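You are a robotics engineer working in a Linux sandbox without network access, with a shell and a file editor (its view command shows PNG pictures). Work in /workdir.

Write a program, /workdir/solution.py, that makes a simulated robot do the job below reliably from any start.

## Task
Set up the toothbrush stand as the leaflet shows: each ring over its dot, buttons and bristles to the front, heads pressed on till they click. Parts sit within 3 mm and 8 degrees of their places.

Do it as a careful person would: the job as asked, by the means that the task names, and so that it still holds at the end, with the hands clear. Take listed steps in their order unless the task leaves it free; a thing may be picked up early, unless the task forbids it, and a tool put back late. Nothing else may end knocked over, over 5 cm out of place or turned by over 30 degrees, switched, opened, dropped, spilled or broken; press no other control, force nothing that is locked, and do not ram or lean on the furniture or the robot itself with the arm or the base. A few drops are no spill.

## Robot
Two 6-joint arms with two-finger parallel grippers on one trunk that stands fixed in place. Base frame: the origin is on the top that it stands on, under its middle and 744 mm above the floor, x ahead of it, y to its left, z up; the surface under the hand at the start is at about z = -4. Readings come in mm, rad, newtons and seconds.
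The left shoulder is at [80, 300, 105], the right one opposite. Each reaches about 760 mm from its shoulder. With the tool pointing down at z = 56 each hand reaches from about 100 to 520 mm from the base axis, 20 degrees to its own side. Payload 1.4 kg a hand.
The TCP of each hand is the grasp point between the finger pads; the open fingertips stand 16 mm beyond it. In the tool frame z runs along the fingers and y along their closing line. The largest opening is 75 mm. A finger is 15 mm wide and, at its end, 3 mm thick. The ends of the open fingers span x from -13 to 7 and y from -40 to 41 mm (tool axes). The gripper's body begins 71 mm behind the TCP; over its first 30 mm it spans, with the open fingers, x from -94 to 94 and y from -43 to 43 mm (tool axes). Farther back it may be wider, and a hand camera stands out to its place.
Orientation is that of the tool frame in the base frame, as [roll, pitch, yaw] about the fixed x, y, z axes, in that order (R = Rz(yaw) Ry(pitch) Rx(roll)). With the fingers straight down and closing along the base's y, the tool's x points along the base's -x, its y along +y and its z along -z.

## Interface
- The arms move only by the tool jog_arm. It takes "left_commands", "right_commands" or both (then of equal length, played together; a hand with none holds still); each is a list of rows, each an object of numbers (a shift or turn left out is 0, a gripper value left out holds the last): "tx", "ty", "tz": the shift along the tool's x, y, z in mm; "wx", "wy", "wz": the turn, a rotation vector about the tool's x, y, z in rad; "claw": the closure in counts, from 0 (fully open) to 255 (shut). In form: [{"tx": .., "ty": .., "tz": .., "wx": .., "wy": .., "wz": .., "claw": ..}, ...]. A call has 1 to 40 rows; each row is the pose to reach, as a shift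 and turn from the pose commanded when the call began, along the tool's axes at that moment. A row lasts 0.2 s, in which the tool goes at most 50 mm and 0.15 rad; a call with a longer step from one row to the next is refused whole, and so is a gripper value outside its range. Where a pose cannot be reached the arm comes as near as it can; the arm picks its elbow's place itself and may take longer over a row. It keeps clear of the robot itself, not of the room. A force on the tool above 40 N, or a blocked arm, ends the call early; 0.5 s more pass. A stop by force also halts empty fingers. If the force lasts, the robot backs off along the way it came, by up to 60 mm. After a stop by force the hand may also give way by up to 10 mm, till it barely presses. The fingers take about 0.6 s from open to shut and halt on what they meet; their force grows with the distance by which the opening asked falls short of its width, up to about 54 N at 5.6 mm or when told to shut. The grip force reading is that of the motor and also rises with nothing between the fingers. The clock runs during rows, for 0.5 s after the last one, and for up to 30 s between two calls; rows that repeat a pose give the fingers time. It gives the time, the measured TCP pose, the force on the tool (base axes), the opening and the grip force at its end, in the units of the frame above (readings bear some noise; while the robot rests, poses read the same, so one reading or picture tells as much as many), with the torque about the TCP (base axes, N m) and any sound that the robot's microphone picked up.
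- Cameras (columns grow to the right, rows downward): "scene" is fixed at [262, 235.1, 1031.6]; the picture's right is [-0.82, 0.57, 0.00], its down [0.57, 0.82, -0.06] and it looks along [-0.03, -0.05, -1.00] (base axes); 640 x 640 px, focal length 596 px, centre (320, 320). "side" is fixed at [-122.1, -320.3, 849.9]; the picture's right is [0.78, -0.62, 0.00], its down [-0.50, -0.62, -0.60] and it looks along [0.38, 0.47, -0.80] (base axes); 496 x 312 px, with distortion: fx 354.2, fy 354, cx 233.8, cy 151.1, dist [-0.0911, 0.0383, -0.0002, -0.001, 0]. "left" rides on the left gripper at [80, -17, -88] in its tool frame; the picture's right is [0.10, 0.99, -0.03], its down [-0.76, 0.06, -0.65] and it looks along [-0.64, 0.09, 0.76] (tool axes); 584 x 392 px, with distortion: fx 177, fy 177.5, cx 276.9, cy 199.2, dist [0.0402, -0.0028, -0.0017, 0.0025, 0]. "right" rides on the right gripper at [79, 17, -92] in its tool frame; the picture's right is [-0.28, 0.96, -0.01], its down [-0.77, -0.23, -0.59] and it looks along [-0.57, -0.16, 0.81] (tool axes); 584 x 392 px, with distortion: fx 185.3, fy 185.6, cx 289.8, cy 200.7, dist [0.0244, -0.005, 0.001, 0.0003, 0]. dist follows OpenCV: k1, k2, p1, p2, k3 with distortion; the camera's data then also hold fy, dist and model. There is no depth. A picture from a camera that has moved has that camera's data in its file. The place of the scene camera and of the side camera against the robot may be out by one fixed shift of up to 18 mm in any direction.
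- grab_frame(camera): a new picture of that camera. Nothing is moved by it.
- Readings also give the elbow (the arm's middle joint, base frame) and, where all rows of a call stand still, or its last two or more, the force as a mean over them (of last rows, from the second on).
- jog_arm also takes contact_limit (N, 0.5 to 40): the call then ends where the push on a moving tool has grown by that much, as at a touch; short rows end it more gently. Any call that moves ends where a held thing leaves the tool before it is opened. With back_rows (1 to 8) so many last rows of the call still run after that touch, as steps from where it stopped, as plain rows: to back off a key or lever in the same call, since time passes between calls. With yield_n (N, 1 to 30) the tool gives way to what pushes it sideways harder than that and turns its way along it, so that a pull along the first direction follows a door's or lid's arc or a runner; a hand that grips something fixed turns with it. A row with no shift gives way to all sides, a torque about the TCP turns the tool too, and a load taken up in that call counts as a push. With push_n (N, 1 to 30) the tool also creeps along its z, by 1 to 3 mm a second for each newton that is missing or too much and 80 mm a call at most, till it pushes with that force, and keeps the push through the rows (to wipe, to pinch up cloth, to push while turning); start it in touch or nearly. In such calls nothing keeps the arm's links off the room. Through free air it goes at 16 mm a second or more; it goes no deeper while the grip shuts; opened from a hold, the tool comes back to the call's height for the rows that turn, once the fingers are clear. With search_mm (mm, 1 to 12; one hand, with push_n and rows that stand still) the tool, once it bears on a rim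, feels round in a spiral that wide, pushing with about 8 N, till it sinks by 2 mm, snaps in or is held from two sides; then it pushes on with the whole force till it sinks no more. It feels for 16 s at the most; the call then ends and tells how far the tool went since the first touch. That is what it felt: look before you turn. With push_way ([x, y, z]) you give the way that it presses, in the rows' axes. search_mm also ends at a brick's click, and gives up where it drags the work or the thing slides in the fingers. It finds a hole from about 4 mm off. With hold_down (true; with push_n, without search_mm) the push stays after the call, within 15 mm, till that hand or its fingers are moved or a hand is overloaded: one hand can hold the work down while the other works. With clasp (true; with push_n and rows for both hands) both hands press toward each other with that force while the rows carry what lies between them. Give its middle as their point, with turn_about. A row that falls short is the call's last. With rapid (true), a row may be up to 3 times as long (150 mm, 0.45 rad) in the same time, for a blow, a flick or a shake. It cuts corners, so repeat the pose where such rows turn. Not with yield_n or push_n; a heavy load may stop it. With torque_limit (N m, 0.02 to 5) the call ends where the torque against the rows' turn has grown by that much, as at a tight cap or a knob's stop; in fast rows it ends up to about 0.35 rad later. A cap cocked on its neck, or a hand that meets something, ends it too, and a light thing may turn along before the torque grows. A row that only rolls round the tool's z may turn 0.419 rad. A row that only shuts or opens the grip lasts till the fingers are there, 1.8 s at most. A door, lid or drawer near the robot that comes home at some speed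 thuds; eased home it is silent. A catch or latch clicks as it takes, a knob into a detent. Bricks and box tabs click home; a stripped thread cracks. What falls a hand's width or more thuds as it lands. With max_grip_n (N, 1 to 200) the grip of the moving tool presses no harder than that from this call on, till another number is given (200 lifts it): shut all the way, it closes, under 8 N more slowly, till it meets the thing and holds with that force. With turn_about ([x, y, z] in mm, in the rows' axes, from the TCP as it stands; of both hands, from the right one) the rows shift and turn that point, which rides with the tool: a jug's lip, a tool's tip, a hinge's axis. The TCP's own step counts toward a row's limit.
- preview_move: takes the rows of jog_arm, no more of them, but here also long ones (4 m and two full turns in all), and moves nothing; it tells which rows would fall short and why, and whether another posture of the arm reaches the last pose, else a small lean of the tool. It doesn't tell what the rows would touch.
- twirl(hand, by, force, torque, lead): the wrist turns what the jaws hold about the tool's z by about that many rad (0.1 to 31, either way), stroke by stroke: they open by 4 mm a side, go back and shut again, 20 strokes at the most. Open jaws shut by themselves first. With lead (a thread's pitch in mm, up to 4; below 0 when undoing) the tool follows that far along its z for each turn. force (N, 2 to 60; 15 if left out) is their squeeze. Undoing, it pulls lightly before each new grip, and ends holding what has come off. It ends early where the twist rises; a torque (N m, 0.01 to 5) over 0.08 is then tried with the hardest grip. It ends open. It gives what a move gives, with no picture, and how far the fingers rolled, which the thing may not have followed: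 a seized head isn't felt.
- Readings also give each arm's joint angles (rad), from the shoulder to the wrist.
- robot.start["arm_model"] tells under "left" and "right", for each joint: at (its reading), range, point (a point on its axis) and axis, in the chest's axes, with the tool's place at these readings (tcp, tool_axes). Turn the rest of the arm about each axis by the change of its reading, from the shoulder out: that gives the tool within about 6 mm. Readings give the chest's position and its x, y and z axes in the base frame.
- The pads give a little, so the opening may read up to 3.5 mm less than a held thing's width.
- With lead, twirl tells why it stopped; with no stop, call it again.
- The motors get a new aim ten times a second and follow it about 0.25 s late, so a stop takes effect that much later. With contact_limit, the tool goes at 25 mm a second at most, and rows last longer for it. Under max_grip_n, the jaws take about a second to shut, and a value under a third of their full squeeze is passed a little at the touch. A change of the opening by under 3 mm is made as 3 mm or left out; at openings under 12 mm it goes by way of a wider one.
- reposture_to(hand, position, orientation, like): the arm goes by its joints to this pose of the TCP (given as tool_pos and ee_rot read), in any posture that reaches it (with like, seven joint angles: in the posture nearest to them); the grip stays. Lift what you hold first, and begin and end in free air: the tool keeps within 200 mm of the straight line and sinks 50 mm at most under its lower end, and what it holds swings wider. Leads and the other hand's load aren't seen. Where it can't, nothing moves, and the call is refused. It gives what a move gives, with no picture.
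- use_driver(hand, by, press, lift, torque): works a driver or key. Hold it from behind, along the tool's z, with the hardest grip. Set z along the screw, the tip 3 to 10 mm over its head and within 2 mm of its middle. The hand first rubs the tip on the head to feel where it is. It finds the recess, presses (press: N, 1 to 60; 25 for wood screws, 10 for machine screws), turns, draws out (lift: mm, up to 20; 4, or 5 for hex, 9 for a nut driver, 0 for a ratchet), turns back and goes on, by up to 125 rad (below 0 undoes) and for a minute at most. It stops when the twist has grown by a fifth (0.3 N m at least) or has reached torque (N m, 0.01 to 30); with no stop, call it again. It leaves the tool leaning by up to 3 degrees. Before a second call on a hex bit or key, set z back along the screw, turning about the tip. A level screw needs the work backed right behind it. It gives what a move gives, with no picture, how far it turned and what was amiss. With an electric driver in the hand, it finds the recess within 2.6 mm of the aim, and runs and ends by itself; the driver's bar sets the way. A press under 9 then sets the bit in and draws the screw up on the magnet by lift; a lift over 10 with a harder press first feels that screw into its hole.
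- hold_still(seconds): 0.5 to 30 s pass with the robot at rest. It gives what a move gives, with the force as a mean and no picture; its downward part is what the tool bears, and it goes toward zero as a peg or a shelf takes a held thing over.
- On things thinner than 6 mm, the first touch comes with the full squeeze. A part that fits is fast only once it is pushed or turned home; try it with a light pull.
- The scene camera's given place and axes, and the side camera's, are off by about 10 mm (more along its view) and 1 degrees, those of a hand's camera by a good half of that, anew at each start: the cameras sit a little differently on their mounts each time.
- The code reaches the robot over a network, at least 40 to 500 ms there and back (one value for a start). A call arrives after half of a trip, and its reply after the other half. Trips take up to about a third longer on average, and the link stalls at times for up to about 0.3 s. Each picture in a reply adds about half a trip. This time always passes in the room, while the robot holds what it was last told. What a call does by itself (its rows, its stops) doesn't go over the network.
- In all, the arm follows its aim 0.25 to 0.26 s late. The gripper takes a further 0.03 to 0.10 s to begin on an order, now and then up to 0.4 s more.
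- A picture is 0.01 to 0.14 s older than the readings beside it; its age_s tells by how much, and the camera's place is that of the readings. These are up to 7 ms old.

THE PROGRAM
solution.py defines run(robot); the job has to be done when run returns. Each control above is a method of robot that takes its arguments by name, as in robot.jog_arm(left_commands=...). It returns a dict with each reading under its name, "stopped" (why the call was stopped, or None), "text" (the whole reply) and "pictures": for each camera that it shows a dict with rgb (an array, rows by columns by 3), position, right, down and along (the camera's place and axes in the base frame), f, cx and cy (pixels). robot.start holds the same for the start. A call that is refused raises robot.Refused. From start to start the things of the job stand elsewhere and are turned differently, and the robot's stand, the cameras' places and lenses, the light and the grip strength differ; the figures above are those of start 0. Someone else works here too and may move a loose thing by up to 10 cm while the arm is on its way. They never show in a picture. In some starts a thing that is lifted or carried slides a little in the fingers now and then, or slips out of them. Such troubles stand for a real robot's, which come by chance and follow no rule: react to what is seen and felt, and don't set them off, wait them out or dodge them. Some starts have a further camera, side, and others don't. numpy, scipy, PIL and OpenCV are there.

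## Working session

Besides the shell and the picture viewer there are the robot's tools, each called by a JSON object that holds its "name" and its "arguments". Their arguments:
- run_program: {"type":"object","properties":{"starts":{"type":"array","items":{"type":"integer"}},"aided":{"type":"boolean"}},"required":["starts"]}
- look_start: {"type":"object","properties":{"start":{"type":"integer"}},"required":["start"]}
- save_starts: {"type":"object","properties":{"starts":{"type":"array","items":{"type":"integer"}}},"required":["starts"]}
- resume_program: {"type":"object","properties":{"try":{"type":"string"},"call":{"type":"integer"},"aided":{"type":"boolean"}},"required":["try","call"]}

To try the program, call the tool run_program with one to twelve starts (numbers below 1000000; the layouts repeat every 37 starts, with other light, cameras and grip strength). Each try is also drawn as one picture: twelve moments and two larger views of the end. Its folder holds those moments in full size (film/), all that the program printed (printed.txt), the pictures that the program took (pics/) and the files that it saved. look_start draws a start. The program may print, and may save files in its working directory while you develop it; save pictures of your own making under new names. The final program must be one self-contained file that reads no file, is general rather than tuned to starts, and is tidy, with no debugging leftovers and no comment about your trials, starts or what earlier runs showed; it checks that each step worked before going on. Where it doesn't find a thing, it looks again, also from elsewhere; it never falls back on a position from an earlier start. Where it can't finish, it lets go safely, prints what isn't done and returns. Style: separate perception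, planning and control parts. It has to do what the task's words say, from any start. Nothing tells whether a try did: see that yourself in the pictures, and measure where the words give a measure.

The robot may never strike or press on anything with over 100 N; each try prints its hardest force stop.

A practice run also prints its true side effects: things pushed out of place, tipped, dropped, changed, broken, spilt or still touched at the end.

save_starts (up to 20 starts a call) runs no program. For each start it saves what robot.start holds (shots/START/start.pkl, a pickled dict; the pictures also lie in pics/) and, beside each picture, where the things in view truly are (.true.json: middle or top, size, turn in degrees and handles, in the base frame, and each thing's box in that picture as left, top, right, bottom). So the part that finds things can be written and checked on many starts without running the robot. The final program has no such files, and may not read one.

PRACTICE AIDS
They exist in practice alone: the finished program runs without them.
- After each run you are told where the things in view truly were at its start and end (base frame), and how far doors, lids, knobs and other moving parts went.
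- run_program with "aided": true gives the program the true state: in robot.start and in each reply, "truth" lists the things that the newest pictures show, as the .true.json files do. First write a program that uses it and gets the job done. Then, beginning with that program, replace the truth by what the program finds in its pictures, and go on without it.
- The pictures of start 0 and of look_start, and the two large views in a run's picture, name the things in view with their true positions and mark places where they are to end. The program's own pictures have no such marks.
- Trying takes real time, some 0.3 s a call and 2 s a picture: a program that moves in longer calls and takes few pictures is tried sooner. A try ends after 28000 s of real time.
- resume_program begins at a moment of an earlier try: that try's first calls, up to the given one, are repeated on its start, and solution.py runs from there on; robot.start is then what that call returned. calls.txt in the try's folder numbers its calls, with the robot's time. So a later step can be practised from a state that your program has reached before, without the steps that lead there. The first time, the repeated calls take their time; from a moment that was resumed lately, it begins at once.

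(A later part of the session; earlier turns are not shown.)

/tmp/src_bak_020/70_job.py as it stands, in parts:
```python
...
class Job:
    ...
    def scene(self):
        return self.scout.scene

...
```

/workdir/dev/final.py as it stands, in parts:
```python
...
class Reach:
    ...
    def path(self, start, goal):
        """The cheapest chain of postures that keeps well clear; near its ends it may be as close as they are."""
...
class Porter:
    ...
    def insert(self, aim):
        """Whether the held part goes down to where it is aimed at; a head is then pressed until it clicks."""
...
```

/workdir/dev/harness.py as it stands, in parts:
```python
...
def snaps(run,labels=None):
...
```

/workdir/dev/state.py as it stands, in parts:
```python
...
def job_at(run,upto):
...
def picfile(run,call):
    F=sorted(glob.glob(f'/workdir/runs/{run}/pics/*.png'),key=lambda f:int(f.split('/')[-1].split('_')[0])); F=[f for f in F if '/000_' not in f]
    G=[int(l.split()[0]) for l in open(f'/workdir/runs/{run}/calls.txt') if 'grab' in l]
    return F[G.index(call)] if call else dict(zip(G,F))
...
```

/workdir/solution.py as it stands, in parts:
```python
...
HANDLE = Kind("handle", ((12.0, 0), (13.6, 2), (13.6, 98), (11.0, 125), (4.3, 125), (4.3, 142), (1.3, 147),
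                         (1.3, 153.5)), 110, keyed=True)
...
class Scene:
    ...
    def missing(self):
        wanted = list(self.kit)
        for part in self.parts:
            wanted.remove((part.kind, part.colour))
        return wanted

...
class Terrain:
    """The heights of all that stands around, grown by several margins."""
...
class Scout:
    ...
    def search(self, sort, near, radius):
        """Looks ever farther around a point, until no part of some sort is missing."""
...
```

```bash
cd /workdir/dev && cat > u20.py <<'E'
from state import *
J=job_at('037_start60',79); sc=J.scout
L=[(V,S) for l,n,V,S,p,T in snaps('038_start47','search') if n in(112,231)]
sc.scene=L[-1][1]; J.rig.terrain=Terrain(sc.scene); it=itertools.cycle(L)
sc.scan=lambda spot,views:(next(it)[0],[])
sc.study=lambda g,least:print('study',g,g.middle,g.score)
t=time.time(); sc.search((HANDLE,'white'),np.array([350,-15,90.]),170); print(time.time()-t, sc.scene.missing())
E
python u20.py; cd ..; cp solution.py dev/solution_039.py; wc solution.py
```

```text
20.784939289093018 [(Kind(name='handle', profile=((12.0, 0), (13.6, 2), (13.6, 98), (11.0, 125), (4.3, 125), (4.3, 142), (1.3, 147), (1.3, 153.5)), plainest=110, keyed=True, taper=0.0), 'white')]
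  2960  17323 151637 solution.py
```

{"name": "run_program", "arguments": {"starts": [70,71,72,73,74,75,76,77,78,79,80]}}

```text
start 70: the program ran to its end; ended at 1399 s after 662 calls; force stops 0; side effects: none; picture: runs/039_start70/film.png
truly, at the start (base frame, mm): toothbrush handle middle [251.0, 165.0, 79.0], turned 178.0 degrees; pink ring middle [232.0, 80.0, 11.0], turned -7.0 degrees; brush cover middle [157.0, -255.0, 12.0], turned 26.0 degrees; toothbrush handle middle [321.0, 167.0, 79.0], turned -19.0 degrees; teal ring middle [392.0, 64.0, 11.0], turned -77.0 degrees; brush cover middle [323.0, -500.0, 12.0], turned -126.0 degrees; toothbrush handle middle [391.0, 170.0, 79.0], turned -19.0 degrees; yellow ring middle [321.0, 104.0, 11.0], turned 35.0 degrees; brush cover middle [434.0, -356.0, 20.0], turned 53.0 degrees; mint rinsing cup middle [430.0, -118.0, 43.0], turned -105.0 degrees; mint rinsing cup middle [430.0, -261.0, 43.0], turned 131.0 degrees; brush head middle [256.0, -427.0, 41.0], turned -87.0 degrees; brush head middle [342.0, -406.0, 41.0], turned -72.0 degrees; brush head middle [416.0, -425.0, 41.0], turned -110.0 degrees; orange coupling middle [342.0, 355.0, 16.0], turned -44.0 degrees; inlet block middle [454.0, 411.0, 47.0], turned -96.0 degrees
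truly, at the end (base frame, mm): toothbrush handle middle [312.0, -75.0, 95.0], turned -88.0 degrees; pink ring middle [313.0, -75.0, 144.0], turned -35.0 degrees; brush cover middle [315.0, -179.0, 207.0], turned -39.0 degrees; toothbrush handle middle [317.0, -178.0, 95.0], turned -88.0 degrees; teal ring middle [314.0, -126.0, 144.0], turned -90.0 degrees; brush cover middle [309.0, -75.0, 207.0], turned -79.0 degrees; toothbrush handle middle [314.0, -126.0, 95.0], turned -87.0 degrees; yellow ring middle [317.0, -178.0, 144.0], turned -9.0 degrees; brush cover middle [313.0, -126.0, 207.0], turned 58.0 degrees; mint rinsing cup middle [306.0, -244.0, 60.0], turned -88.0 degrees; mint rinsing cup middle [299.0, -11.0, 60.0], turned -173.0 degrees; brush head middle [311.0, -75.0, 183.0], turned -87.0 degrees; brush head middle [313.0, -126.0, 183.0], turned -90.0 degrees; brush head middle [315.0, -178.0, 183.0], turned -87.0 degrees; green coupling middle [197.0, 310.0, 16.0], turned -114.0 degrees; blue coupling middle [303.0, 453.0, 16.0], turned -117.0 degrees
The toothbrush stand is set up.

start 71: the program ran to its end; ended at 1279 s after 622 calls; force stops 0; side effects: none; picture: runs/039_start71/film.png
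truly, at the start (base frame, mm): toothbrush handle middle [231.0, 148.0, 78.0], turned 179.0 degrees; pink ring middle [298.0, 70.0, 9.0], turned 152.0 degrees; brush cover middle [397.0, -328.0, 18.0], turned -82.0 degrees; toothbrush handle middle [301.0, 155.0, 78.0], turned 54.0 degrees; teal ring middle [240.0, 80.0, 9.0], turned 51.0 degrees; brush cover middle [133.0, -317.0, 10.0], turned -172.0 degrees; toothbrush handle middle [371.0, 163.0, 78.0], turned 161.0 degrees; yellow ring middle [396.0, 81.0, 9.0], turned -28.0 degrees; brush cover middle [430.0, -238.0, 18.0], turned 156.0 degrees; mint rinsing cup middle [412.0, -36.0, 42.0], turned -135.0 degrees; mint rinsing cup middle [510.0, -360.0, 42.0], turned -158.0 degrees; brush head middle [309.0, -446.0, 40.0], turned -73.0 degrees; brush head middle [375.0, -415.0, 40.0], turned -91.0 degrees; brush head middle [425.0, -414.0, 40.0], turned -82.0 degrees; inlet block middle [435.0, 388.0, 44.0], turned -84.0 degrees; orange coupling middle [274.0, 334.0, 13.0], turned -94.0 degrees
truly, at the end (base frame, mm): toothbrush handle middle [309.0, -90.0, 95.0], turned -85.0 degrees; pink ring middle [309.0, -90.0, 144.0], turned 135.0 degrees; brush cover middle [307.0, -90.0, 208.0], turned -62.0 degrees; toothbrush handle middle [319.0, -195.0, 95.0], turned -84.0 degrees; teal ring middle [314.0, -142.0, 144.0], turned 19.0 degrees; brush cover middle [316.0, -195.0, 208.0], turned 135.0 degrees; toothbrush handle middle [314.0, -142.0, 95.0], turned -84.0 degrees; yellow ring middle [320.0, -194.0, 144.0], turned -52.0 degrees; brush cover middle [313.0, -142.0, 208.0], turned 154.0 degrees; mint rinsing cup middle [292.0, -26.0, 59.0], turned -69.0 degrees; mint rinsing cup middle [316.0, -261.0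, 59.0], turned -84.0 degrees; brush head middle [313.0, -142.0, 183.0], turned -85.0 degrees; brush head middle [308.0, -90.0, 183.0], turned -84.0 degrees; brush head middle [318.0, -195.0, 183.0], turned -85.0 degrees; blue coupling middle [221.0, 389.0, 13.0], turned -94.0 degrees; green coupling middle [181.0, 324.0, 13.0], turned -94.0 degrees
The toothbrush stand is set up.

start 72: the program ran to its end; ended at 3478 s after 1177 calls; force stops 0; side effects: none; picture: runs/039_start72/film.png
truly, at the start (base frame, mm): toothbrush handle middle [294.0, 213.0, 80.0], turned -128.0 degrees; pink ring middle [359.0, 103.0, 11.0], turned -31.0 degrees; brush cover middle [193.0, -456.0, 12.0], turned -148.0 degrees; toothbrush handle middle [363.0, 196.0, 80.0], turned -35.0 degrees; teal ring middle [399.0, 84.0, 11.0], turned 111.0 degrees; brush cover middle [181.0, -330.0, 20.0], turned -78.0 degrees; toothbrush handle middle [432.0, 180.0, 80.0], turned 159.0 degrees; yellow ring middle [262.0, 126.0, 11.0], turned 171.0 degrees; brush cover middle [324.0, -183.0, 20.0], turned -79.0 degrees; mint rinsing cup middle [447.0, 5.0, 44.0], turned 166.0 degrees; mint rinsing cup middle [366.0, -355.0, 44.0], turned 26.0 degrees; brush head middle [157.0, -381.0, 42.0], turned -137.0 degrees; brush head middle [205.0, -400.0, 42.0], turned -88.0 degrees; brush head middle [290.0, -417.0, 42.0], turned -105.0 degrees; orange coupling middle [395.0, 375.0, 16.0], turned -113.0 degrees; green coupling middle [304.0, 397.0, 16.0], turned -113.0 degrees
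truly, at the end (base frame, mm): toothbrush handle middle [279.0, -88.0, 96.0], turned -102.0 degrees; pink ring middle [291.0, -37.0, 146.0], turned -110.0 degrees; brush cover middle [289.0, -37.0, 209.0], turned 48.0 degrees; toothbrush handle middle [267.0, -139.0, 96.0], turned -104.0 degrees; teal ring middle [279.0, -87.0, 146.0], turned 89.0 degrees; brush cover middle [264.0, -139.0, 209.0], turned -136.0 degrees; toothbrush handle middle [291.0, -37.0, 96.0], turned -103.0 degrees; yellow ring middle [267.0, -138.0, 146.0], turned 143.0 degrees; brush cover middle [276.0, -88.0, 209.0], turned -62.0 degrees; mint rinsing cup middle [242.0, -200.0, 61.0], turned -177.0 degrees; mint rinsing cup middle [295.0, 29.0, 61.0], turned 88.0 degrees; brush head middle [277.0, -88.0, 185.0], turned -102.0 degrees; brush head middle [265.0, -138.0, 185.0], turned -104.0 degrees; brush head middle [289.0, -37.0, 185.0], turned -103.0 degrees; blue pyjama shorts middle [178.0, -628.0, 32.0], its own corners (two of the hem, then the upper outer ends) [[157.0, -672.0, 0.0], [274.0, -694.0, 0.0], [312.0, -591.0, 3.0], [172.0, -532.0, 2.0]], the middle of its top edge [258.0, -625.0, 0.0], 19% lying open; green coupling middle [304.0, 397.0, 16.0], turned -113.0 degrees
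white handle (left): the yellow ring seems to have been moved
teal ring (middle): the left arm was stopped: stopped in row 5 (left hand): the held thing left the tool; the commanded pose is now the measured one
white head (middle): the right arm was stopped: stopped in row 15 (right hand): the held thing left the tool; the commanded pose is now the measured one
white head (right): the part is not in sight
white head (right): the white head is not where it should be
The toothbrush stand is set up.

start 73: the program ran to its end; ended at 1236 s after 542 calls; force stops 0; side effects: none; picture: runs/039_start73/film.png
truly, at the start (base frame, mm): toothbrush handle middle [133.0, 483.0, 73.0], turned -52.0 degrees; pink ring middle [164.0, 393.0, 4.0], turned -151.0 degrees; brush cover middle [398.0, -15.0, 13.0], turned -71.0 degrees; toothbrush handle middle [202.0, 500.0, 73.0], turned 49.0 degrees; teal ring middle [218.0, 440.0, 4.0], turned -95.0 degrees; brush cover middle [318.0, 28.0, 13.0], turned 150.0 degrees; toothbrush handle middle [271.0, 517.0, 73.0], turned -131.0 degrees; yellow ring middle [298.0, 449.0, 4.0], turned 123.0 degrees; brush cover middle [429.0, 92.0, 13.0], turned 107.0 degrees; mint rinsing cup middle [414.0, 270.0, 37.0], turned 104.0 degrees; mint rinsing cup middle [381.0, 156.0, 37.0], turned -97.0 degrees; brush head middle [255.0, -110.0, 35.0], turned -85.0 degrees; brush head middle [351.0, -91.0, 35.0], turned -49.0 degrees; brush head middle [387.0, -59.0, 35.0], turned -142.0 degrees; blue pyjama shorts middle [414.0, -320.0, 24.0], its own corners (two of the hem, then the upper outer ends) [[416.0, -368.0, -7.0], [529.0, -334.0, -7.0], [516.0, -225.0, -4.0], [365.0, -236.0, -5.0]], the middle of its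 top edge [484.0, -280.0, -7.0], 19% lying open; toothbrush work board middle [402.0, 243.0, 2.0], turned -76.0 degrees
truly, at the end (base frame, mm): toothbrush handle middle [269.0, 156.0, 90.0], turned -76.0 degrees; pink ring middle [244.0, 257.0, 140.0], turned -106.0 degrees; brush cover middle [255.0, 206.0, 203.0], turned -73.0 degrees; toothbrush handle middle [256.0, 207.0, 90.0], turned -75.0 degrees; teal ring middle [257.0, 207.0, 140.0], turned -75.0 degrees; brush cover middle [242.0, 258.0, 203.0], turned 172.0 degrees; toothbrush handle middle [244.0, 258.0, 90.0], turned -77.0 degrees; yellow ring middle [269.0, 155.0, 140.0], turned 122.0 degrees; brush cover middle [267.0, 156.0, 205.0], turned 46.0 degrees; mint rinsing cup middle [274.0, 89.0, 54.0], turned 148.0 degrees; mint rinsing cup middle [218.0, 319.0, 54.0], turned 30.0 degrees; brush head middle [243.0, 258.0, 179.0], turned -73.0 degrees; brush head middle [268.0, 155.0, 180.0], turned -78.0 degrees; brush head middle [255.0, 207.0, 179.0], turned -75.0 degrees; blue pyjama shorts middle [414.0, -319.0, 24.0], its own corners (two of the hem, then the upper outer ends) [[416.0, -368.0, -7.0], [529.0, -334.0, -7.0], [516.0, -225.0, -4.0], [365.0, -236.0, -6.0]], the middle of its top edge [483.0, -280.0, -7.0], 18% lying open; green coupling middle [59.0, 650.0, 9.0], turned -86.0 degrees
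The toothbrush stand is set up.

start 74: the program ran to its end; ended at 1291 s after 612 calls; force stops 0; side effects: none; picture: runs/039_start74/film.png
truly, at the start (base frame, mm): toothbrush handle middle [272.0, 417.0, 82.0], turned -67.0 degrees; pink ring middle [331.0, 289.0, 10.0], turned 130.0 degrees; brush cover middle [227.0, -256.0, 19.0], turned -1.0 degrees; toothbrush handle middle [347.0, 407.0, 82.0], turned 136.0 degrees; teal ring middle [409.0, 319.0, 10.0], turned 122.0 degrees; brush cover middle [120.0, 17.0, 10.0], turned 54.0 degrees; toothbrush handle middle [421.0, 398.0, 82.0], turned -140.0 degrees; yellow ring middle [255.0, 346.0, 10.0], turned 53.0 degrees; brush cover middle [430.0, -11.0, 19.0], turned -177.0 degrees; mint rinsing cup middle [422.0, 142.0, 44.0], turned -120.0 degrees; mint rinsing cup middle [438.0, -122.0, 44.0], turned -122.0 degrees; brush head middle [211.0, -206.0, 42.0], turned -93.0 degrees; brush head middle [265.0, -234.0, 42.0], turned -170.0 degrees; brush head middle [355.0, -205.0, 42.0], turned -164.0 degrees; blue pyjama shorts middle [254.0, -452.0, 29.0], its own corners (two of the hem, then the upper outer ends) [[238.0, -498.0, -3.0], [356.0, -507.0, -3.0], [383.0, -401.0, 1.0], [238.0, -356.0, -1.0]], the middle of its top edge [333.0, -440.0, -3.0], 19% lying open; toothbrush work board middle [446.0, 77.0, 8.0], turned -97.0 degrees
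truly, at the end (base frame, mm): toothbrush handle middle [281.0, 42.0, 100.0], turned -98.0 degrees; pink ring middle [296.0, 153.0, 152.0], turned -177.0 degrees; brush cover middle [287.0, 97.0, 220.0], turned 120.0 degrees; toothbrush handle middle [289.0, 97.0, 100.0], turned -97.0 degrees; teal ring middle [289.0, 98.0, 152.0], turned 93.0 degrees; brush cover middle [294.0, 153.0, 220.0], turned 128.0 degrees; toothbrush handle middle [296.0, 153.0, 100.0], turned -95.0 degrees; yellow ring middle [281.0, 42.0, 152.0], turned 75.0 degrees; brush cover middle [279.0, 43.0, 220.0], turned -154.0 degrees; mint rinsing cup middle [293.0, 223.0, 62.0], turned -22.0 degrees; mint rinsing cup middle [262.0, -25.0, 62.0], turned -68.0 degrees; brush head middle [280.0, 42.0, 194.0], turned -97.0 degrees; brush head middle [288.0, 98.0, 194.0], turned -97.0 degrees; brush head middle [294.0, 153.0, 194.0], turned -93.0 degrees; blue pyjama shorts middle [254.0, -452.0, 29.0], its own corners (two of the hem, then the upper outer ends) [[238.0, -498.0, -3.0], [356.0, -507.0, -3.0], [383.0, -401.0, 1.0], [238.0, -356.0, -1.0]], the middle of its top edge [333.0, -440.0, -3.0], 19% lying open; green coupling middle [273.0, 581.0, 13.0], turned -107.0 degrees
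The toothbrush stand is set up.

start 75: the program ran to its end; ended at 1349 s after 674 calls; force stops 0; side effects: none; picture: runs/039_start75/film.png
truly, at the start (base frame, mm): toothbrush handle middle [136.0, 474.0, 78.0], turned 79.0 degrees; pink ring middle [232.0, 404.0, 8.0], turned 146.0 degrees; brush cover middle [126.0, -64.0, 8.0], turned -10.0 degrees; toothbrush handle middle [206.0, 492.0, 78.0], turned -111.0 degrees; teal ring middle [150.0, 363.0, 8.0], turned 141.0 degrees; brush cover middle [245.0, -196.0, 8.0], turned -86.0 degrees; toothbrush handle middle [276.0, 510.0, 78.0], turned 144.0 degrees; yellow ring middle [298.0, 402.0, 8.0], turned -159.0 degrees; brush cover middle [465.0, 46.0, 17.0], turned 176.0 degrees; mint rinsing cup middle [393.0, 217.0, 41.0], turned -118.0 degrees; mint rinsing cup middle [416.0, 148.0, 41.0], turned 122.0 degrees; brush head middle [277.0, -100.0, 39.0], turned -120.0 degrees; brush head middle [364.0, -77.0, 39.0], turned -99.0 degrees; brush head middle [429.0, -63.0, 39.0], turned -61.0 degrees; blue pyjama shorts middle [430.0, -331.0, 28.0], its own corners (two of the hem, then the upper outer ends) [[432.0, -379.0, -4.0], [545.0, -344.0, -4.0], [531.0, -235.0, 0.0], [380.0, -247.0, -2.0]], the middle of its top edge [499.0, -291.0, -4.0], 19% lying open; toothbrush work board middle [412.0, 232.0, 6.0], turned -76.0 degrees
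truly, at the end (base frame, mm): toothbrush handle middle [278.0, 143.0, 95.0], turned -76.0 degrees; pink ring middle [251.0, 246.0, 146.0], turned 13.0 degrees; brush cover middle [249.0, 246.0, 210.0], turned 94.0 degrees; toothbrush handle middle [251.0, 246.0, 95.0], turned -75.0 degrees; teal ring middle [264.0, 194.0, 146.0], turned -106.0 degrees; brush cover middle [276.0, 143.0, 210.0], turned 41.0 degrees; toothbrush handle middle [264.0, 194.0, 95.0], turned -75.0 degrees; yellow ring middle [278.0, 143.0, 146.0], turned 90.0 degrees; brush cover middle [263.0, 194.0, 210.0], turned 154.0 degrees; mint rinsing cup middle [222.0, 309.0, 59.0], turned -141.0 degrees; mint rinsing cup middle [284.0, 74.0, 59.0], turned 107.0 degrees; brush head middle [249.0, 246.0, 185.0], turned -75.0 degrees; brush head middle [263.0, 194.0, 185.0], turned -75.0 degrees; brush head middle [276.0, 142.0, 185.0], turned -78.0 degrees; green coupling middle [65.0, 636.0, 12.0], turned -85.0 degrees; orange coupling middle [156.0, 659.0, 12.0], turned -85.0 degrees
yellow ring (right): the yellow ring seems to have been moved
The toothbrush stand is set up.

start 76: the program ran to its end; ended at 2000 s after 804 calls; force stops 0; side effects: none; picture: runs/039_start76/film.png
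truly, at the start (base frame, mm): toothbrush handle middle [315.0, 372.0, 73.0], turned -168.0 degrees; pink ring middle [341.0, 267.0, 4.0], turned -19.0 degrees; brush cover middle [138.0, -93.0, 5.0], turned -30.0 degrees; toothbrush handle middle [386.0, 359.0, 73.0], turned -128.0 degrees; teal ring middle [290.0, 309.0, 4.0], turned 9.0 degrees; brush cover middle [328.0, -155.0, 13.0], turned -136.0 degrees; toothbrush handle middle [456.0, 346.0, 73.0], turned 137.0 degrees; yellow ring middle [456.0, 255.0, 4.0], turned 163.0 degrees; brush cover middle [369.0, -123.0, 13.0], turned 20.0 degrees; mint rinsing cup middle [498.0, 136.0, 37.0], turned -112.0 degrees; mint rinsing cup middle [431.0, -50.0, 37.0], turned 59.0 degrees; brush head middle [210.0, -201.0, 35.0], turned -146.0 degrees; brush head middle [286.0, -207.0, 35.0], turned -127.0 degrees; brush head middle [354.0, -256.0, 35.0], turned -107.0 degrees; blue pyjama shorts middle [245.0, -479.0, 24.0], its own corners (two of the hem, then the upper outer ends) [[226.0, -524.0, -8.0], [344.0, -540.0, -7.0], [377.0, -435.0, -4.0], [234.0, -383.0, -6.0]], the middle of its top edge [324.0, -472.0, -7.0], 19% lying open; toothbrush stand middle [304.0, 68.0, 19.0], turned -100.0 degrees
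truly, at the end (base frame, mm): toothbrush handle middle [305.0, 13.0, 91.0], turned -101.0 degrees; pink ring middle [325.0, 119.0, 141.0], turned 15.0 degrees; brush cover middle [323.0, 119.0, 205.0], turned 28.0 degrees; toothbrush handle middle [315.0, 66.0, 91.0], turned -100.0 degrees; teal ring middle [315.0, 66.0, 141.0], turned -43.0 degrees; brush cover middle [313.0, 67.0, 205.0], turned -131.0 degrees; toothbrush handle middle [325.0, 118.0, 91.0], turned -100.0 degrees; yellow ring middle [306.0, 14.0, 141.0], turned 100.0 degrees; brush cover middle [304.0, 14.0, 205.0], turned 40.0 degrees; mint rinsing cup middle [326.0, 186.0, 54.0], turned 163.0 degrees; mint rinsing cup middle [284.0, -51.0, 54.0], turned 101.0 degrees; brush head middle [313.0, 66.0, 180.0], turned -99.0 degrees; brush head middle [323.0, 119.0, 180.0], turned -99.0 degrees; brush head middle [304.0, 13.0, 180.0], turned -100.0 degrees; blue pyjama shorts middle [245.0, -479.0, 24.0], its own corners (two of the hem, then the upper outer ends) [[226.0, -524.0, -8.0], [344.0, -540.0, -7.0], [377.0, -435.0, -4.0], [234.0, -383.0, -6.0]], the middle of its top edge [324.0, -472.0, -7.0], 19% lying open; green coupling middle [317.0, 551.0, 8.0], turned -110.0 degrees
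white handle (right): the left arm was stopped: stopped in row 22 (left hand): the held thing left the tool; the commanded pose is now the measured one
white handle (right): the white handle is not where it should be
white handle (right): the mint cup seems to have been moved
teal ring (middle): the left arm was stopped: stopped in row 22 (left hand): the held thing left the tool; the commanded pose is now the measured one
teal ring (middle): the part cannot be gripped where it is
teal ring (middle): the part cannot be gripped where it is
The toothbrush stand is set up.

start 77: the program ran to its end; ended at 1658 s after 777 calls; force stops 0; side effects: none; picture: runs/039_start77/film.png
truly, at the start (base frame, mm): toothbrush handle middle [333.0, 419.0, 84.0], turned 61.0 degrees; pink ring middle [456.0, 266.0, 12.0], turned 169.0 degrees; brush cover middle [127.0, 36.0, 13.0], turned -157.0 degrees; toothbrush handle middle [406.0, 405.0, 84.0], turned -29.0 degrees; teal ring middle [323.0, 343.0, 12.0], turned 54.0 degrees; brush cover middle [373.0, -145.0, 22.0], turned 144.0 degrees; toothbrush handle middle [479.0, 392.0, 84.0], turned -12.0 degrees; yellow ring middle [363.0, 315.0, 12.0], turned 145.0 degrees; brush cover middle [415.0, -102.0, 22.0], turned 93.0 degrees; mint rinsing cup middle [202.0, 328.0, 23.0], turned 125.0 degrees; mint rinsing cup middle [431.0, -2.0, 47.0], turned 5.0 degrees; brush head middle [234.0, -204.0, 44.0], turned -117.0 degrees; brush head middle [318.0, -203.0, 44.0], turned -86.0 degrees; brush head middle [375.0, -228.0, 44.0], turned -112.0 degrees; blue pyjama shorts middle [266.0, -444.0, 32.0], its own corners (two of the hem, then the upper outer ends) [[247.0, -489.0, 0.0], [364.0,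 -505.0, 0.0], [397.0, -400.0, 3.0], [255.0, -348.0, 2.0]], the middle of its top edge [345.0, -437.0, 0.0], 19% lying open; toothbrush stand middle [321.0, 104.0, 28.0], turned -100.0 degrees
truly, at the end (base frame, mm): toothbrush handle middle [322.0, 47.0, 102.0], turned -103.0 degrees; pink ring middle [343.0, 156.0, 154.0], turned 136.0 degrees; brush cover middle [341.0, 156.0, 220.0], turned -39.0 degrees; toothbrush handle middle [332.0, 102.0, 102.0], turned -100.0 degrees; teal ring middle [332.0, 102.0, 154.0], turned -46.0 degrees; brush cover middle [329.0, 103.0, 220.0], turned -144.0 degrees; toothbrush handle middle [342.0, 156.0, 102.0], turned -99.0 degrees; yellow ring middle [322.0, 47.0, 154.0], turned 180.0 degrees; brush cover middle [319.0, 47.0, 220.0], turned 135.0 degrees; mint rinsing cup middle [344.0, 226.0, 64.0], turned -93.0 degrees; mint rinsing cup middle [297.0, -18.0, 64.0], turned 39.0 degrees; brush head middle [330.0, 102.0, 195.0], turned -100.0 degrees; brush head middle [341.0, 156.0, 195.0], turned -100.0 degrees; brush head middle [320.0, 47.0, 195.0], turned -102.0 degrees; blue pyjama shorts middle [266.0, -444.0, 32.0], its own corners (two of the hem, then the upper outer ends) [[247.0, -489.0, 0.0], [364.0, -505.0, 0.0], [397.0, -400.0, 3.0], [255.0, -348.0, 2.0]], the middle of its top edge [345.0, -437.0, 0.0], 19% lying open; green coupling middle [341.0, 586.0, 16.0], turned -110.0 degrees
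white handle (middle): the white handle seems to have been moved
yellow ring (right): the yellow ring seems to have been moved
The toothbrush stand is set up.

start 78: the program ran to its end; ended at 1622 s after 729 calls; force stops 0; side effects: none; picture: runs/039_start78/film.png
truly, at the start (base frame, mm): toothbrush handle middle [269.0, 348.0, 79.0], turned -47.0 degrees; pink ring middle [311.0, 244.0, 12.0], turned 162.0 degrees; brush cover middle [-6.0, -128.0, 12.0], turned 7.0 degrees; toothbrush handle middle [338.0, 337.0, 79.0], turned -31.0 degrees; teal ring middle [266.0, 244.0, 12.0], turned 25.0 degrees; brush cover middle [118.0, -29.0, 12.0], turned -53.0 degrees; toothbrush handle middle [406.0, 326.0, 79.0], turned 91.0 degrees; yellow ring middle [416.0, 235.0, 12.0], turned -95.0 degrees; brush cover middle [337.0, -186.0, 21.0], turned -1.0 degrees; mint rinsing cup middle [369.0, -6.0, 44.0], turned 26.0 degrees; mint rinsing cup middle [435.0, -179.0, 44.0], turned -173.0 degrees; brush head middle [179.0, -204.0, 42.0], turned -66.0 degrees; brush head middle [262.0, -225.0, 42.0], turned -54.0 degrees; brush head middle [316.0, -220.0, 42.0], turned -44.0 degrees; toothbrush work board middle [420.0, 29.0, 10.0], turned -99.0 degrees; toothbrush stand middle [265.0, 53.0, 26.0], turned -99.0 degrees
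truly, at the end (base frame, mm): toothbrush handle middle [276.0, 52.0, 96.0], turned -100.0 degrees; pink ring middle [284.0, 103.0, 144.0], turned -148.0 degrees; brush cover middle [274.0, 53.0, 207.0], turned -129.0 degrees; toothbrush handle middle [268.0, 1.0, 96.0], turned -98.0 degrees; teal ring middle [276.0, 52.0, 144.0], turned 67.0 degrees; brush cover middle [266.0, 1.0, 206.0], turned 168.0 degrees; toothbrush handle middle [284.0, 103.0, 96.0], turned -98.0 degrees; yellow ring middle [268.0, 1.0, 144.0], turned -126.0 degrees; brush cover middle [282.0, 103.0, 207.0], turned 65.0 degrees; mint rinsing cup middle [284.0, 168.0, 61.0], turned 82.0 degrees; mint rinsing cup middle [248.0, -61.0, 61.0], turned -130.0 degrees; brush head middle [282.0, 103.0, 183.0], turned -99.0 degrees; brush head middle [274.0, 52.0, 183.0], turned -100.0 degrees; brush head middle [266.0, 1.0, 183.0], turned -99.0 degrees; blue pyjama shorts middle [213.0, -494.0, 32.0], its own corners (two of the hem, then the upper outer ends) [[195.0, -540.0, 1.0], [313.0, -553.0, 1.0], [343.0, -447.0, 4.0], [200.0, -398.0, 3.0]], the middle of its top edge [292.0, -485.0, 1.0], 19% lying open; green coupling middle [259.0, 597.0, 17.0], turned -113.0 degrees
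blue cover (middle): the right arm was stopped: row 15 (row 15: the arm would meet the robot's body; short by 19.0 mm and 0.0 rad)
blue cover (right): the right arm was stopped: stopped in row 17 (right hand): the held thing left the tool; the commanded pose is now the measured one
mint cup (left): the left arm was stopped: stopped in row 17 (left hand): the held thing left the tool; the commanded pose is now the measured one
The toothbrush stand is set up.

start 79: the simulator could not run this start; take another

start 80: the program ran to its end; ended at 5312 s after 1440 calls; force stops 3, the hardest at 46 N; side effects: teeth stand tipped; picture: runs/039_start80/film.png
truly, at the start (base frame, mm): toothbrush handle middle [249.0, 176.0, 75.0], turned -52.0 degrees; pink ring middle [247.0, 108.0, 8.0], turned 81.0 degrees; brush cover middle [415.0, -349.0, 16.0], turned -135.0 degrees; toothbrush handle middle [319.0, 180.0, 75.0], turned 67.0 degrees; teal ring middle [396.0, 110.0, 8.0], turned -56.0 degrees; brush cover middle [282.0, -490.0, 8.0], turned 31.0 degrees; toothbrush handle middle [389.0, 185.0, 75.0], turned 69.0 degrees; yellow ring middle [314.0, 86.0, 8.0], turned -63.0 degrees; brush cover middle [550.0, -313.0, 16.0], turned -3.0 degrees; mint rinsing cup middle [459.0, -66.0, 40.0], turned 167.0 degrees; mint rinsing cup middle [447.0, -249.0, 40.0], turned -21.0 degrees; brush head middle [298.0, -413.0, 38.0], turned -81.0 degrees; brush head middle [372.0, -394.0, 38.0], turned -146.0 degrees; brush head middle [448.0, -392.0, 38.0], turned -94.0 degrees; inlet block middle [459.0, 410.0, 43.0], turned -86.0 degrees; orange coupling middle [296.0, 362.0, 12.0], turned -96.0 degrees
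truly, at the end (base frame, mm): toothbrush handle middle [428.0, -510.0, 6.0], turned 143.0 degrees; pink ring middle [421.0, -169.0, 13.0], turned 94.0 degrees; brush cover middle [416.0, -487.0, 8.0], turned -177.0 degrees; toothbrush handle middle [511.0, -459.0, 14.0], turned 11.0 degrees; teal ring middle [525.0, -411.0, 8.0], turned 29.0 degrees; brush cover middle [363.0, -7.0, 14.0], turned 143.0 degrees; toothbrush handle middle [371.0, -173.0, 14.0], turned -80.0 degrees; yellow ring middle [399.0, -549.0, 5.0], turned -38.0 degrees; brush cover middle [597.0, -345.0, 14.0], turned 75.0 degrees; mint rinsing cup middle [616.0, -284.0, 40.0], turned -124.0 degrees; mint rinsing cup middle [304.0, -1.0, 40.0], turned 56.0 degrees; brush head middle [292.0, -383.0, 11.0], turned 118.0 degrees; brush head middle [467.0, -158.0, 11.0], turned -75.0 degrees; brush head middle [156.0, 87.0, 2.0], turned 59.0 degrees; blue coupling middle [246.0, 418.0, 12.0], turned -96.0 degrees; green coupling middle [203.0, 355.0, 12.0], turned -96.0 degrees
iddle): the fingers do not get to the white head
white head (middle): the right arm was stopped: stopped in row 16 (right hand): the force on the tool passed its limit at 46 N (the readings are from after the stop); the commanded pose is now the measured one
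white head (middle): the white head seems to have been moved
white head (right): the right arm was stopped: stopped in row 22 (right hand): the force on the tool passed its limit at 46 N (the readings are from after the stop); the commanded pose is now the measured one
white head (right): the blue cover seems to have been moved
white head (right): the fingers do not get to the white head
white head (right): the fingers do not get to the white head
white head (middle): the right arm was stopped: stopped in row 6 (right hand): the force on the tool passed its limit at 46 N (the readings are from after the stop); the commanded pose is now the measured one
white head (middle): the fingers do not get to the white head
white head (middle): the fingers do not get to the white head
white head (middle): the white head is not where it should be
white head (right): the white head is not where it should be
white head (right): the mint cup seems to have been moved
blue cover (left): the blue cover is not where it should be
blue cover (left): the blue cover is not where it should be
blue cover (left): the blue cover is not where it should be
blue cover (left): the fingers do not get to the blue cover
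blue cover (left): the blue cover is not between the fingers
blue cover (left): the blue cover is not between the fingers
blue cover (left): the blue cover is not between the fingers
blue cover (left): the blue cover is not where it should be
blue cover (left): the part cannot be gripped where it is
blue cover (left): the part cannot be gripped where it is
mint cup (left): the mint cup is not where it should be
mint cup (left): the right arm was stopped: stopped in row 19 (right hand): the held thing left the tool; the commanded pose is now the measured one
mint cup (right): the part cannot be gripped where it is
mint cup (right): the part cannot be gripped where it is
mint cup (right): the part cannot be gripped where it is
mint cup (right): the part cannot be gripped where it is
mint cup (right): the part cannot be gripped where it is
mint cup (right): the part cannot be gripped where it is
Not done: white head (middle), white head (right), blue cover (left), blue cover (middle), blue cover (right), mint cup (right).
```

```bash
cd /workdir && cut -c1-170 runs/039_start80/printed.txt | head -24; ls runs/039_start80/pics | wc -l; grep -n -i "stop\|force" runs/039_start80/calls.txt | head; head -5 runs/039_start80/calls.txt
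```

```text
white head (middle): the white head does not go down
white head (middle): the right arm was stopped: stopped in row 19 (right hand): the held thing left the tool; the commanded pose is now the measured one
white head (middle): the stand seems to have been moved
white head (middle): the white head is not where it should be
white head (middle): the fingers do not get to the white head
white head (right): the right arm was stopped: stopped in row 6 (right hand): the held thing left the tool; the commanded pose is now the measured one
white head (right): the right arm was stopped: stopped in row 1 (right hand): the held thing left the tool; the commanded pose is now the measured one
white head (right): the fingers do not get to the white head
white head (right): the fingers do not get to the white head
white head (middle): the fingers do not get to the white head
white head (middle): the fingers do not get to the white head
white head (middle): the right arm was stopped: stopped in row 16 (right hand): the force on the tool passed its limit at 46 N (the readings are from after the stop); the
white head (middle): the white head seems to have been moved
white head (right): the right arm was stopped: stopped in row 22 (right hand): the force on the tool passed its limit at 46 N (the readings are from after the stop); the 
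white head (right): the blue cover seems to have been moved
white head (right): the fingers do not get to the white head
white head (right): the fingers do not get to the white head
white head (middle): the right arm was stopped: stopped in row 6 (right hand): the force on the tool passed its limit at 46 N (the readings are from after the stop); the 
white head (middle): the fingers do not get to the white head
white head (middle): the fingers do not get to the white head
white head (middle): the white head is not where it should be
white head (right): the white head is not where it should be
white head (right): the mint cup seems to have been moved
blue cover (left): the blue cover is not where it should be
1014
1 3.9 s jog_arm
2 4.8 s reposture_to
3 6.5 s jog_arm
4 8.9 s jog_arm
5 12.8 s jog_arm
```

View /workdir/runs/039_start80/film.png

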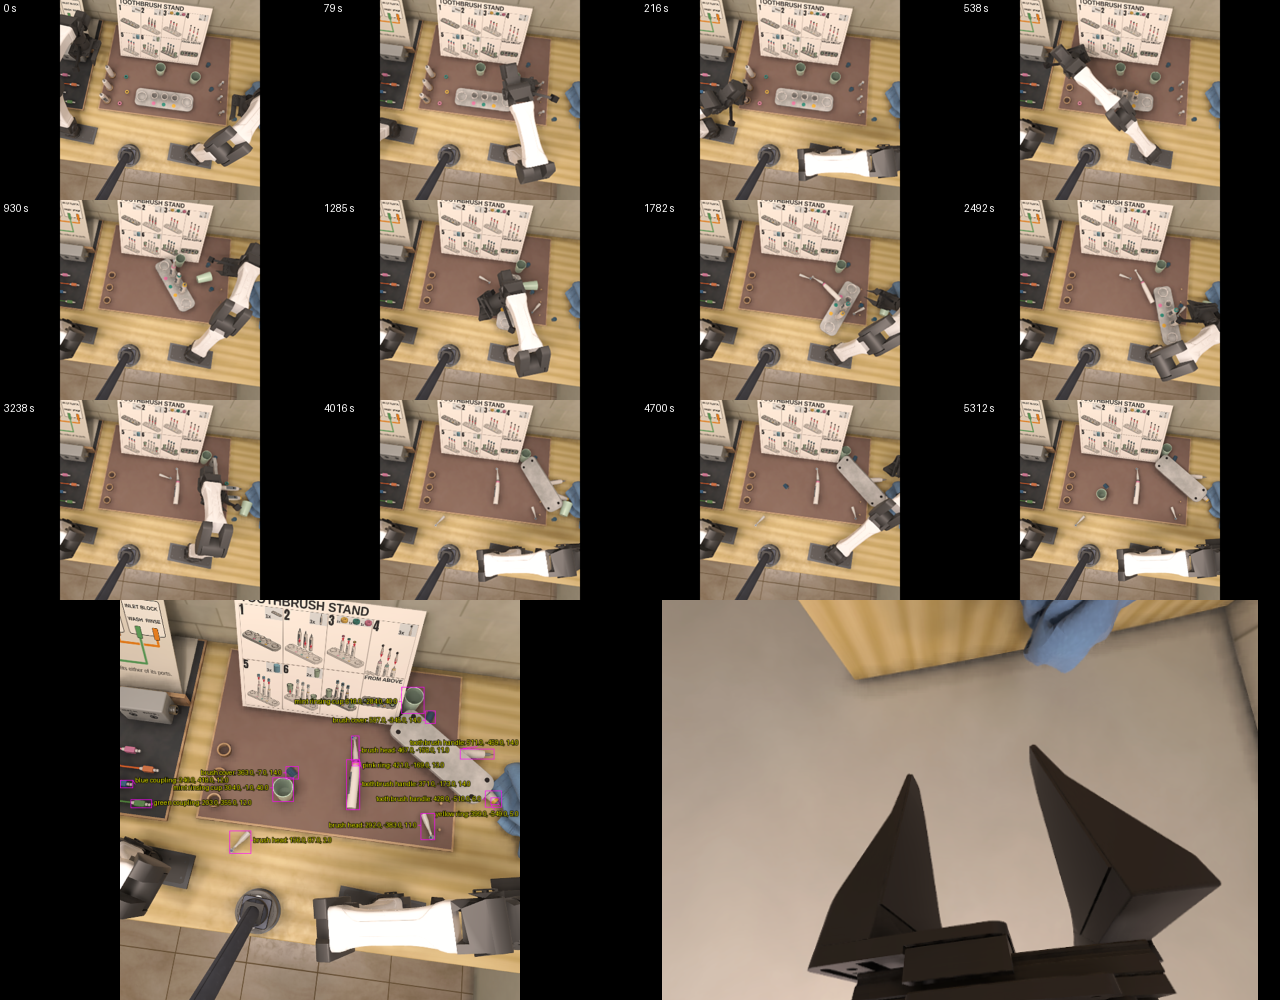

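```bash
cd /workdir && cat dev/tile.py; awk '$2>640 && $2<900' runs/039_start80/calls.txt | awk '{k=substr($4,1,1); if(k==p){n++} else {if(p) printf "%s%s@%s ",p,(n>1?"x"n:""),s; p=k;n=1;s=$1}} END{print ""}'; sed -n '395,400p' runs/039_start80/calls.txt
```

```text
import sys,glob,cv2,numpy as np
run=sys.argv[1]; ims=[]; full='full' in sys.argv
F=sorted(glob.glob(f'/workdir/runs/{run}/pics/*.png'),key=lambda f:int(f.split('/')[-1].split('_')[0])); F=[f for f in F if '/000_' not in f]; G=[l.split()[0] for l in open(f'/workdir/runs/{run}/calls.txt') if 'grab' in l]; print(len(F),len(G))
for n in sys.argv[2:]:
    if n=='full': continue
    f=F[G.index(n)]
    im=cv2.imread(f)[::-1,::-1]; im=im.copy() if full else cv2.resize(im[60:300,190:410],None,fx=2,fy=2,interpolation=cv2.INTER_CUBIC); cv2.putText(im,n,(5,15),0,.5,(0,255,0)); ims.append(im)
k=2 if full else 3
while len(ims)%k: ims.append(ims[0]*0)
cv2.imwrite('/workdir/pics/a.png',np.vstack([np.hstack(ims[i:i+k]) for i in range(0,len(ims),k)]))
jx9@273 g@282 jx3@283 g@286 j@287 g@288 j@289 g@290 j@291 g@292 jx2@293 g@295 jx4@296 g@300 jx4@301 g@305 jx22@306 g@328 j@329 g@330 j@331 g@332 j@333 g@334 jx2@335 g@337 jx4@338 g@342 jx4@343 g@347 jx3@348 g@351 jx3@352 g@355 jx3@356 g@359 jx3@360 g@363 jx3@364 g@367 jx3@368 g@371 jx3@372 g@375 jx2@376 r@378 jx3@379 g@382 j@383 g@384 j@385 g@386 j@387 g@388 j@389 g@390 j@391 g@392 j@393 
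395 902.3 s jog_arm
396 902.5 s grab_frame
397 910.8 s jog_arm
398 911.0 s grab_frame
399 918.2 s jog_arm
400 918.4 s grab_frame
```

```bash
cd /workdir && python dev/tile.py 039_start80 337 342 347 351 355 359 363 367 371 375 382 384; sed -n '336,384p' runs/039_start80/calls.txt | awk '{printf "%s:%s%s ",$1,$2,substr($4,1,1)}'
```

```text
503 503
336:771.5j 337:771.7g 338:774.3j 339:775.8j 340:777.4j 341:779.1j 342:779.3g 343:781.0j 344:783.3j 345:788.6j 346:791.0j 347:791.2g 348:794.9j 349:797.2j 350:799.2j 351:799.4g 352:802.9j 353:805.3j 354:807.2j 355:807.4g 356:810.8j 357:813.1j 358:815.0j 359:815.2g 360:818.9j 361:821.2j 362:822.9j 363:823.1g 364:827.0j 365:829.1j 366:830.8j 367:831.0g 368:834.5j 369:836.6j 370:838.3j 371:838.6g 372:841.8j 373:843.7j 374:845.6j 375:845.9g 376:848.8j 377:853.5j 378:854.5r 379:855.9j 380:857.4j 381:862.5j 382:862.7g 383:865.6j 384:865.8g 
```

View /workdir/pics/a.png

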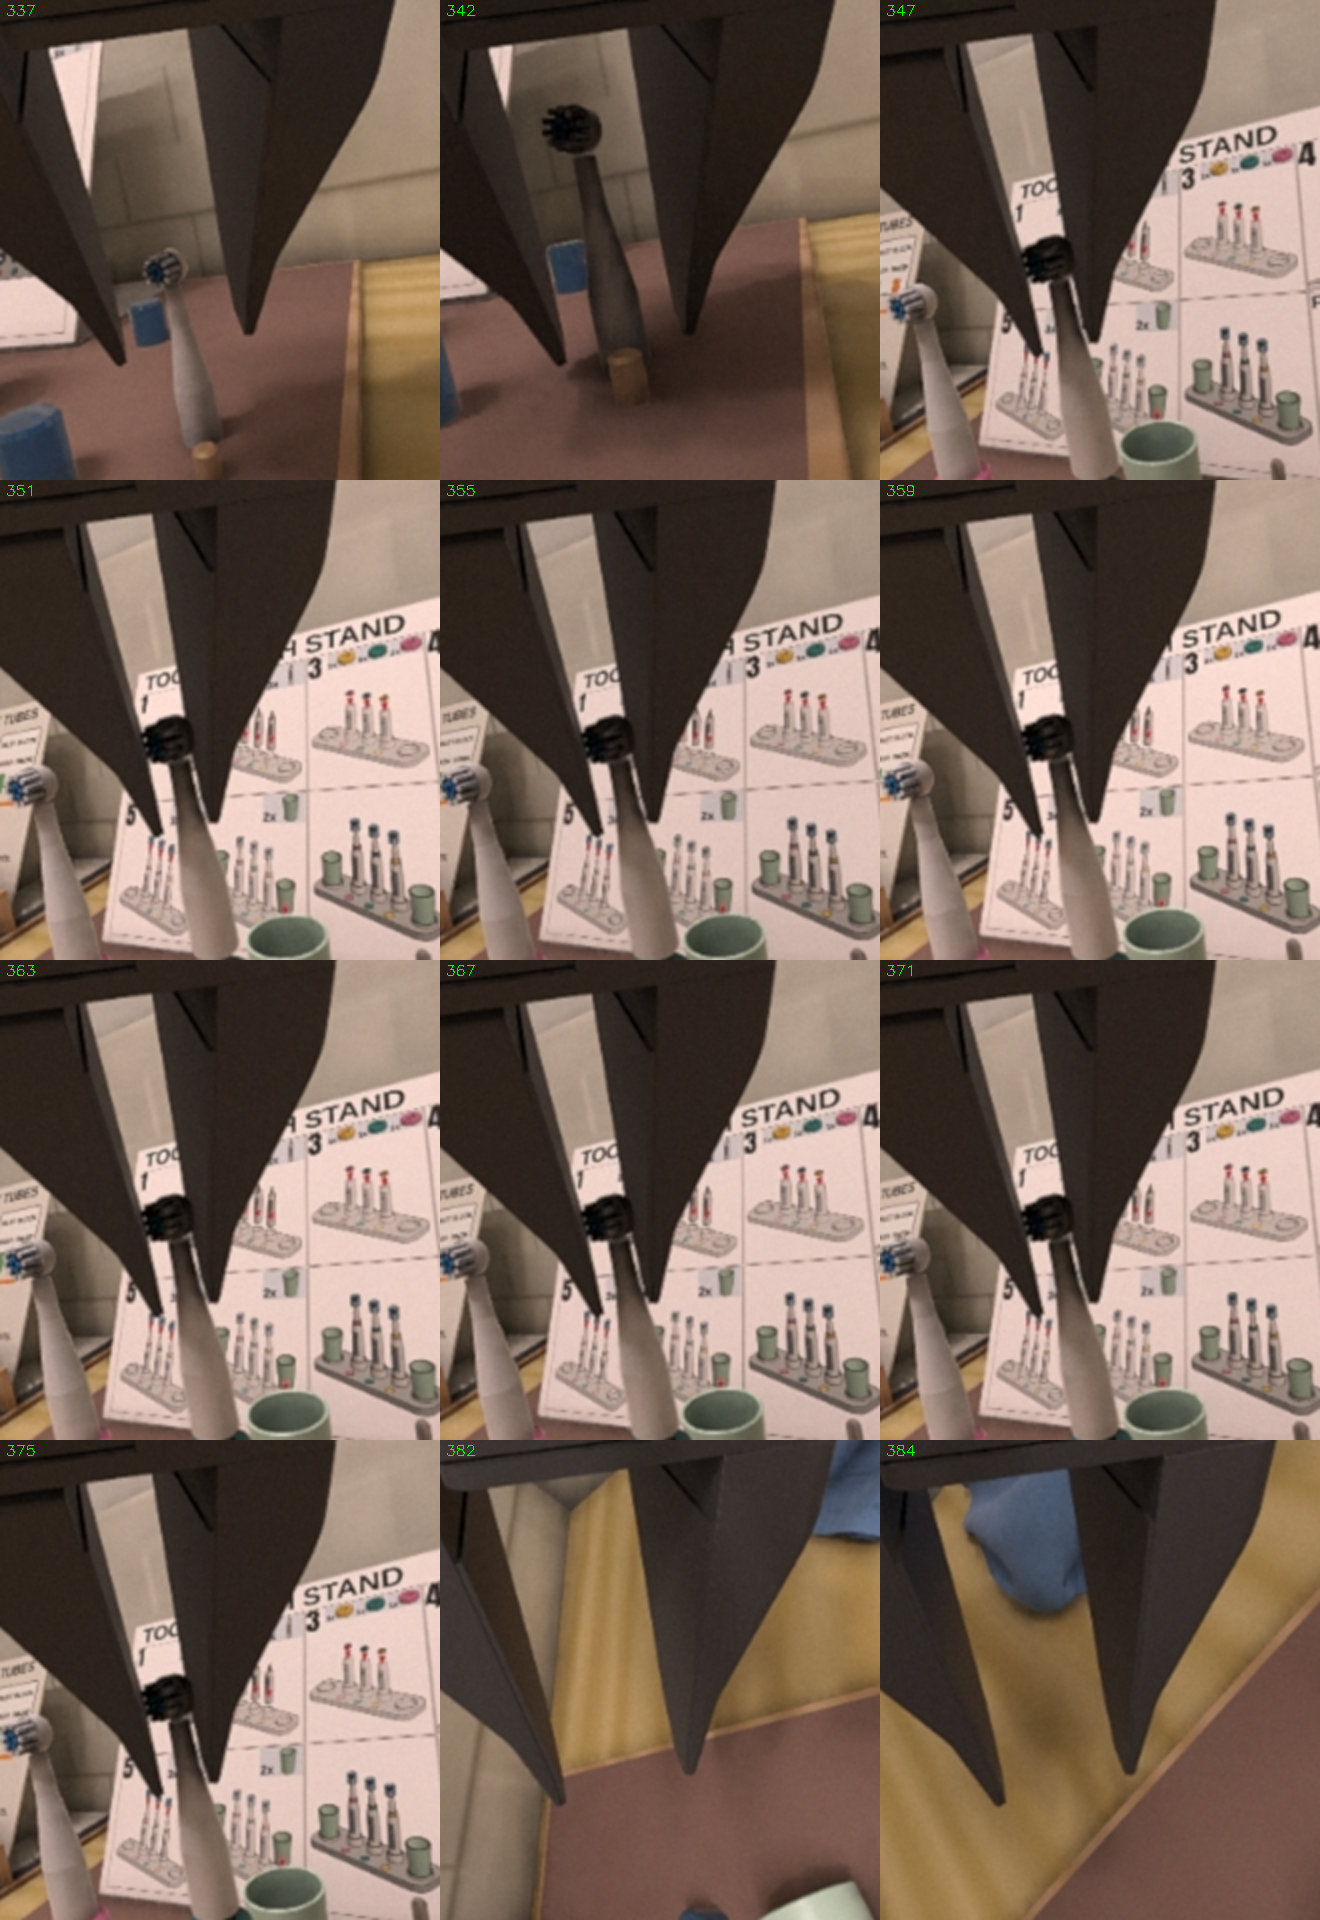

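```bash
cd /workdir && python dev/tile.py 039_start80 300 305 342 347 375 382 full; ls runs/039_start80/film runs/039_start80; cat $(python - <<'E'
import sys; sys.path.insert(0,'dev')
from state import *
print(picfile('039_start80',347)[:-3]+'json')
E
) | head -c 900
```

```text
503 503
runs/039_start80:
calls.txt
film
film.png
pics
printed.txt
solution.py

runs/039_start80/film:
00_0s.png
01_79s.png
02_216s.png
03_538s.png
04_930s.png
05_1285s.png
06_1782s.png
07_2492s.png
08_3238s.png
09_4016s.png
10_4700s.png
11_5312s.png
{"position": [220.2, -187.2, 232.8], "right": [-0.5108, 0.8333, 0.2116], "down": [0.2205, -0.1109, 0.969], "along": [0.8309, 0.5416, -0.127], "f": 220.5, "cx": 292.0, "cy": 194.9, "fy": 220.3, "dist": [0.02, 0.0066, -0.0007, 0.0013, 0], "model": "radial", "age_s": 0.039}
```

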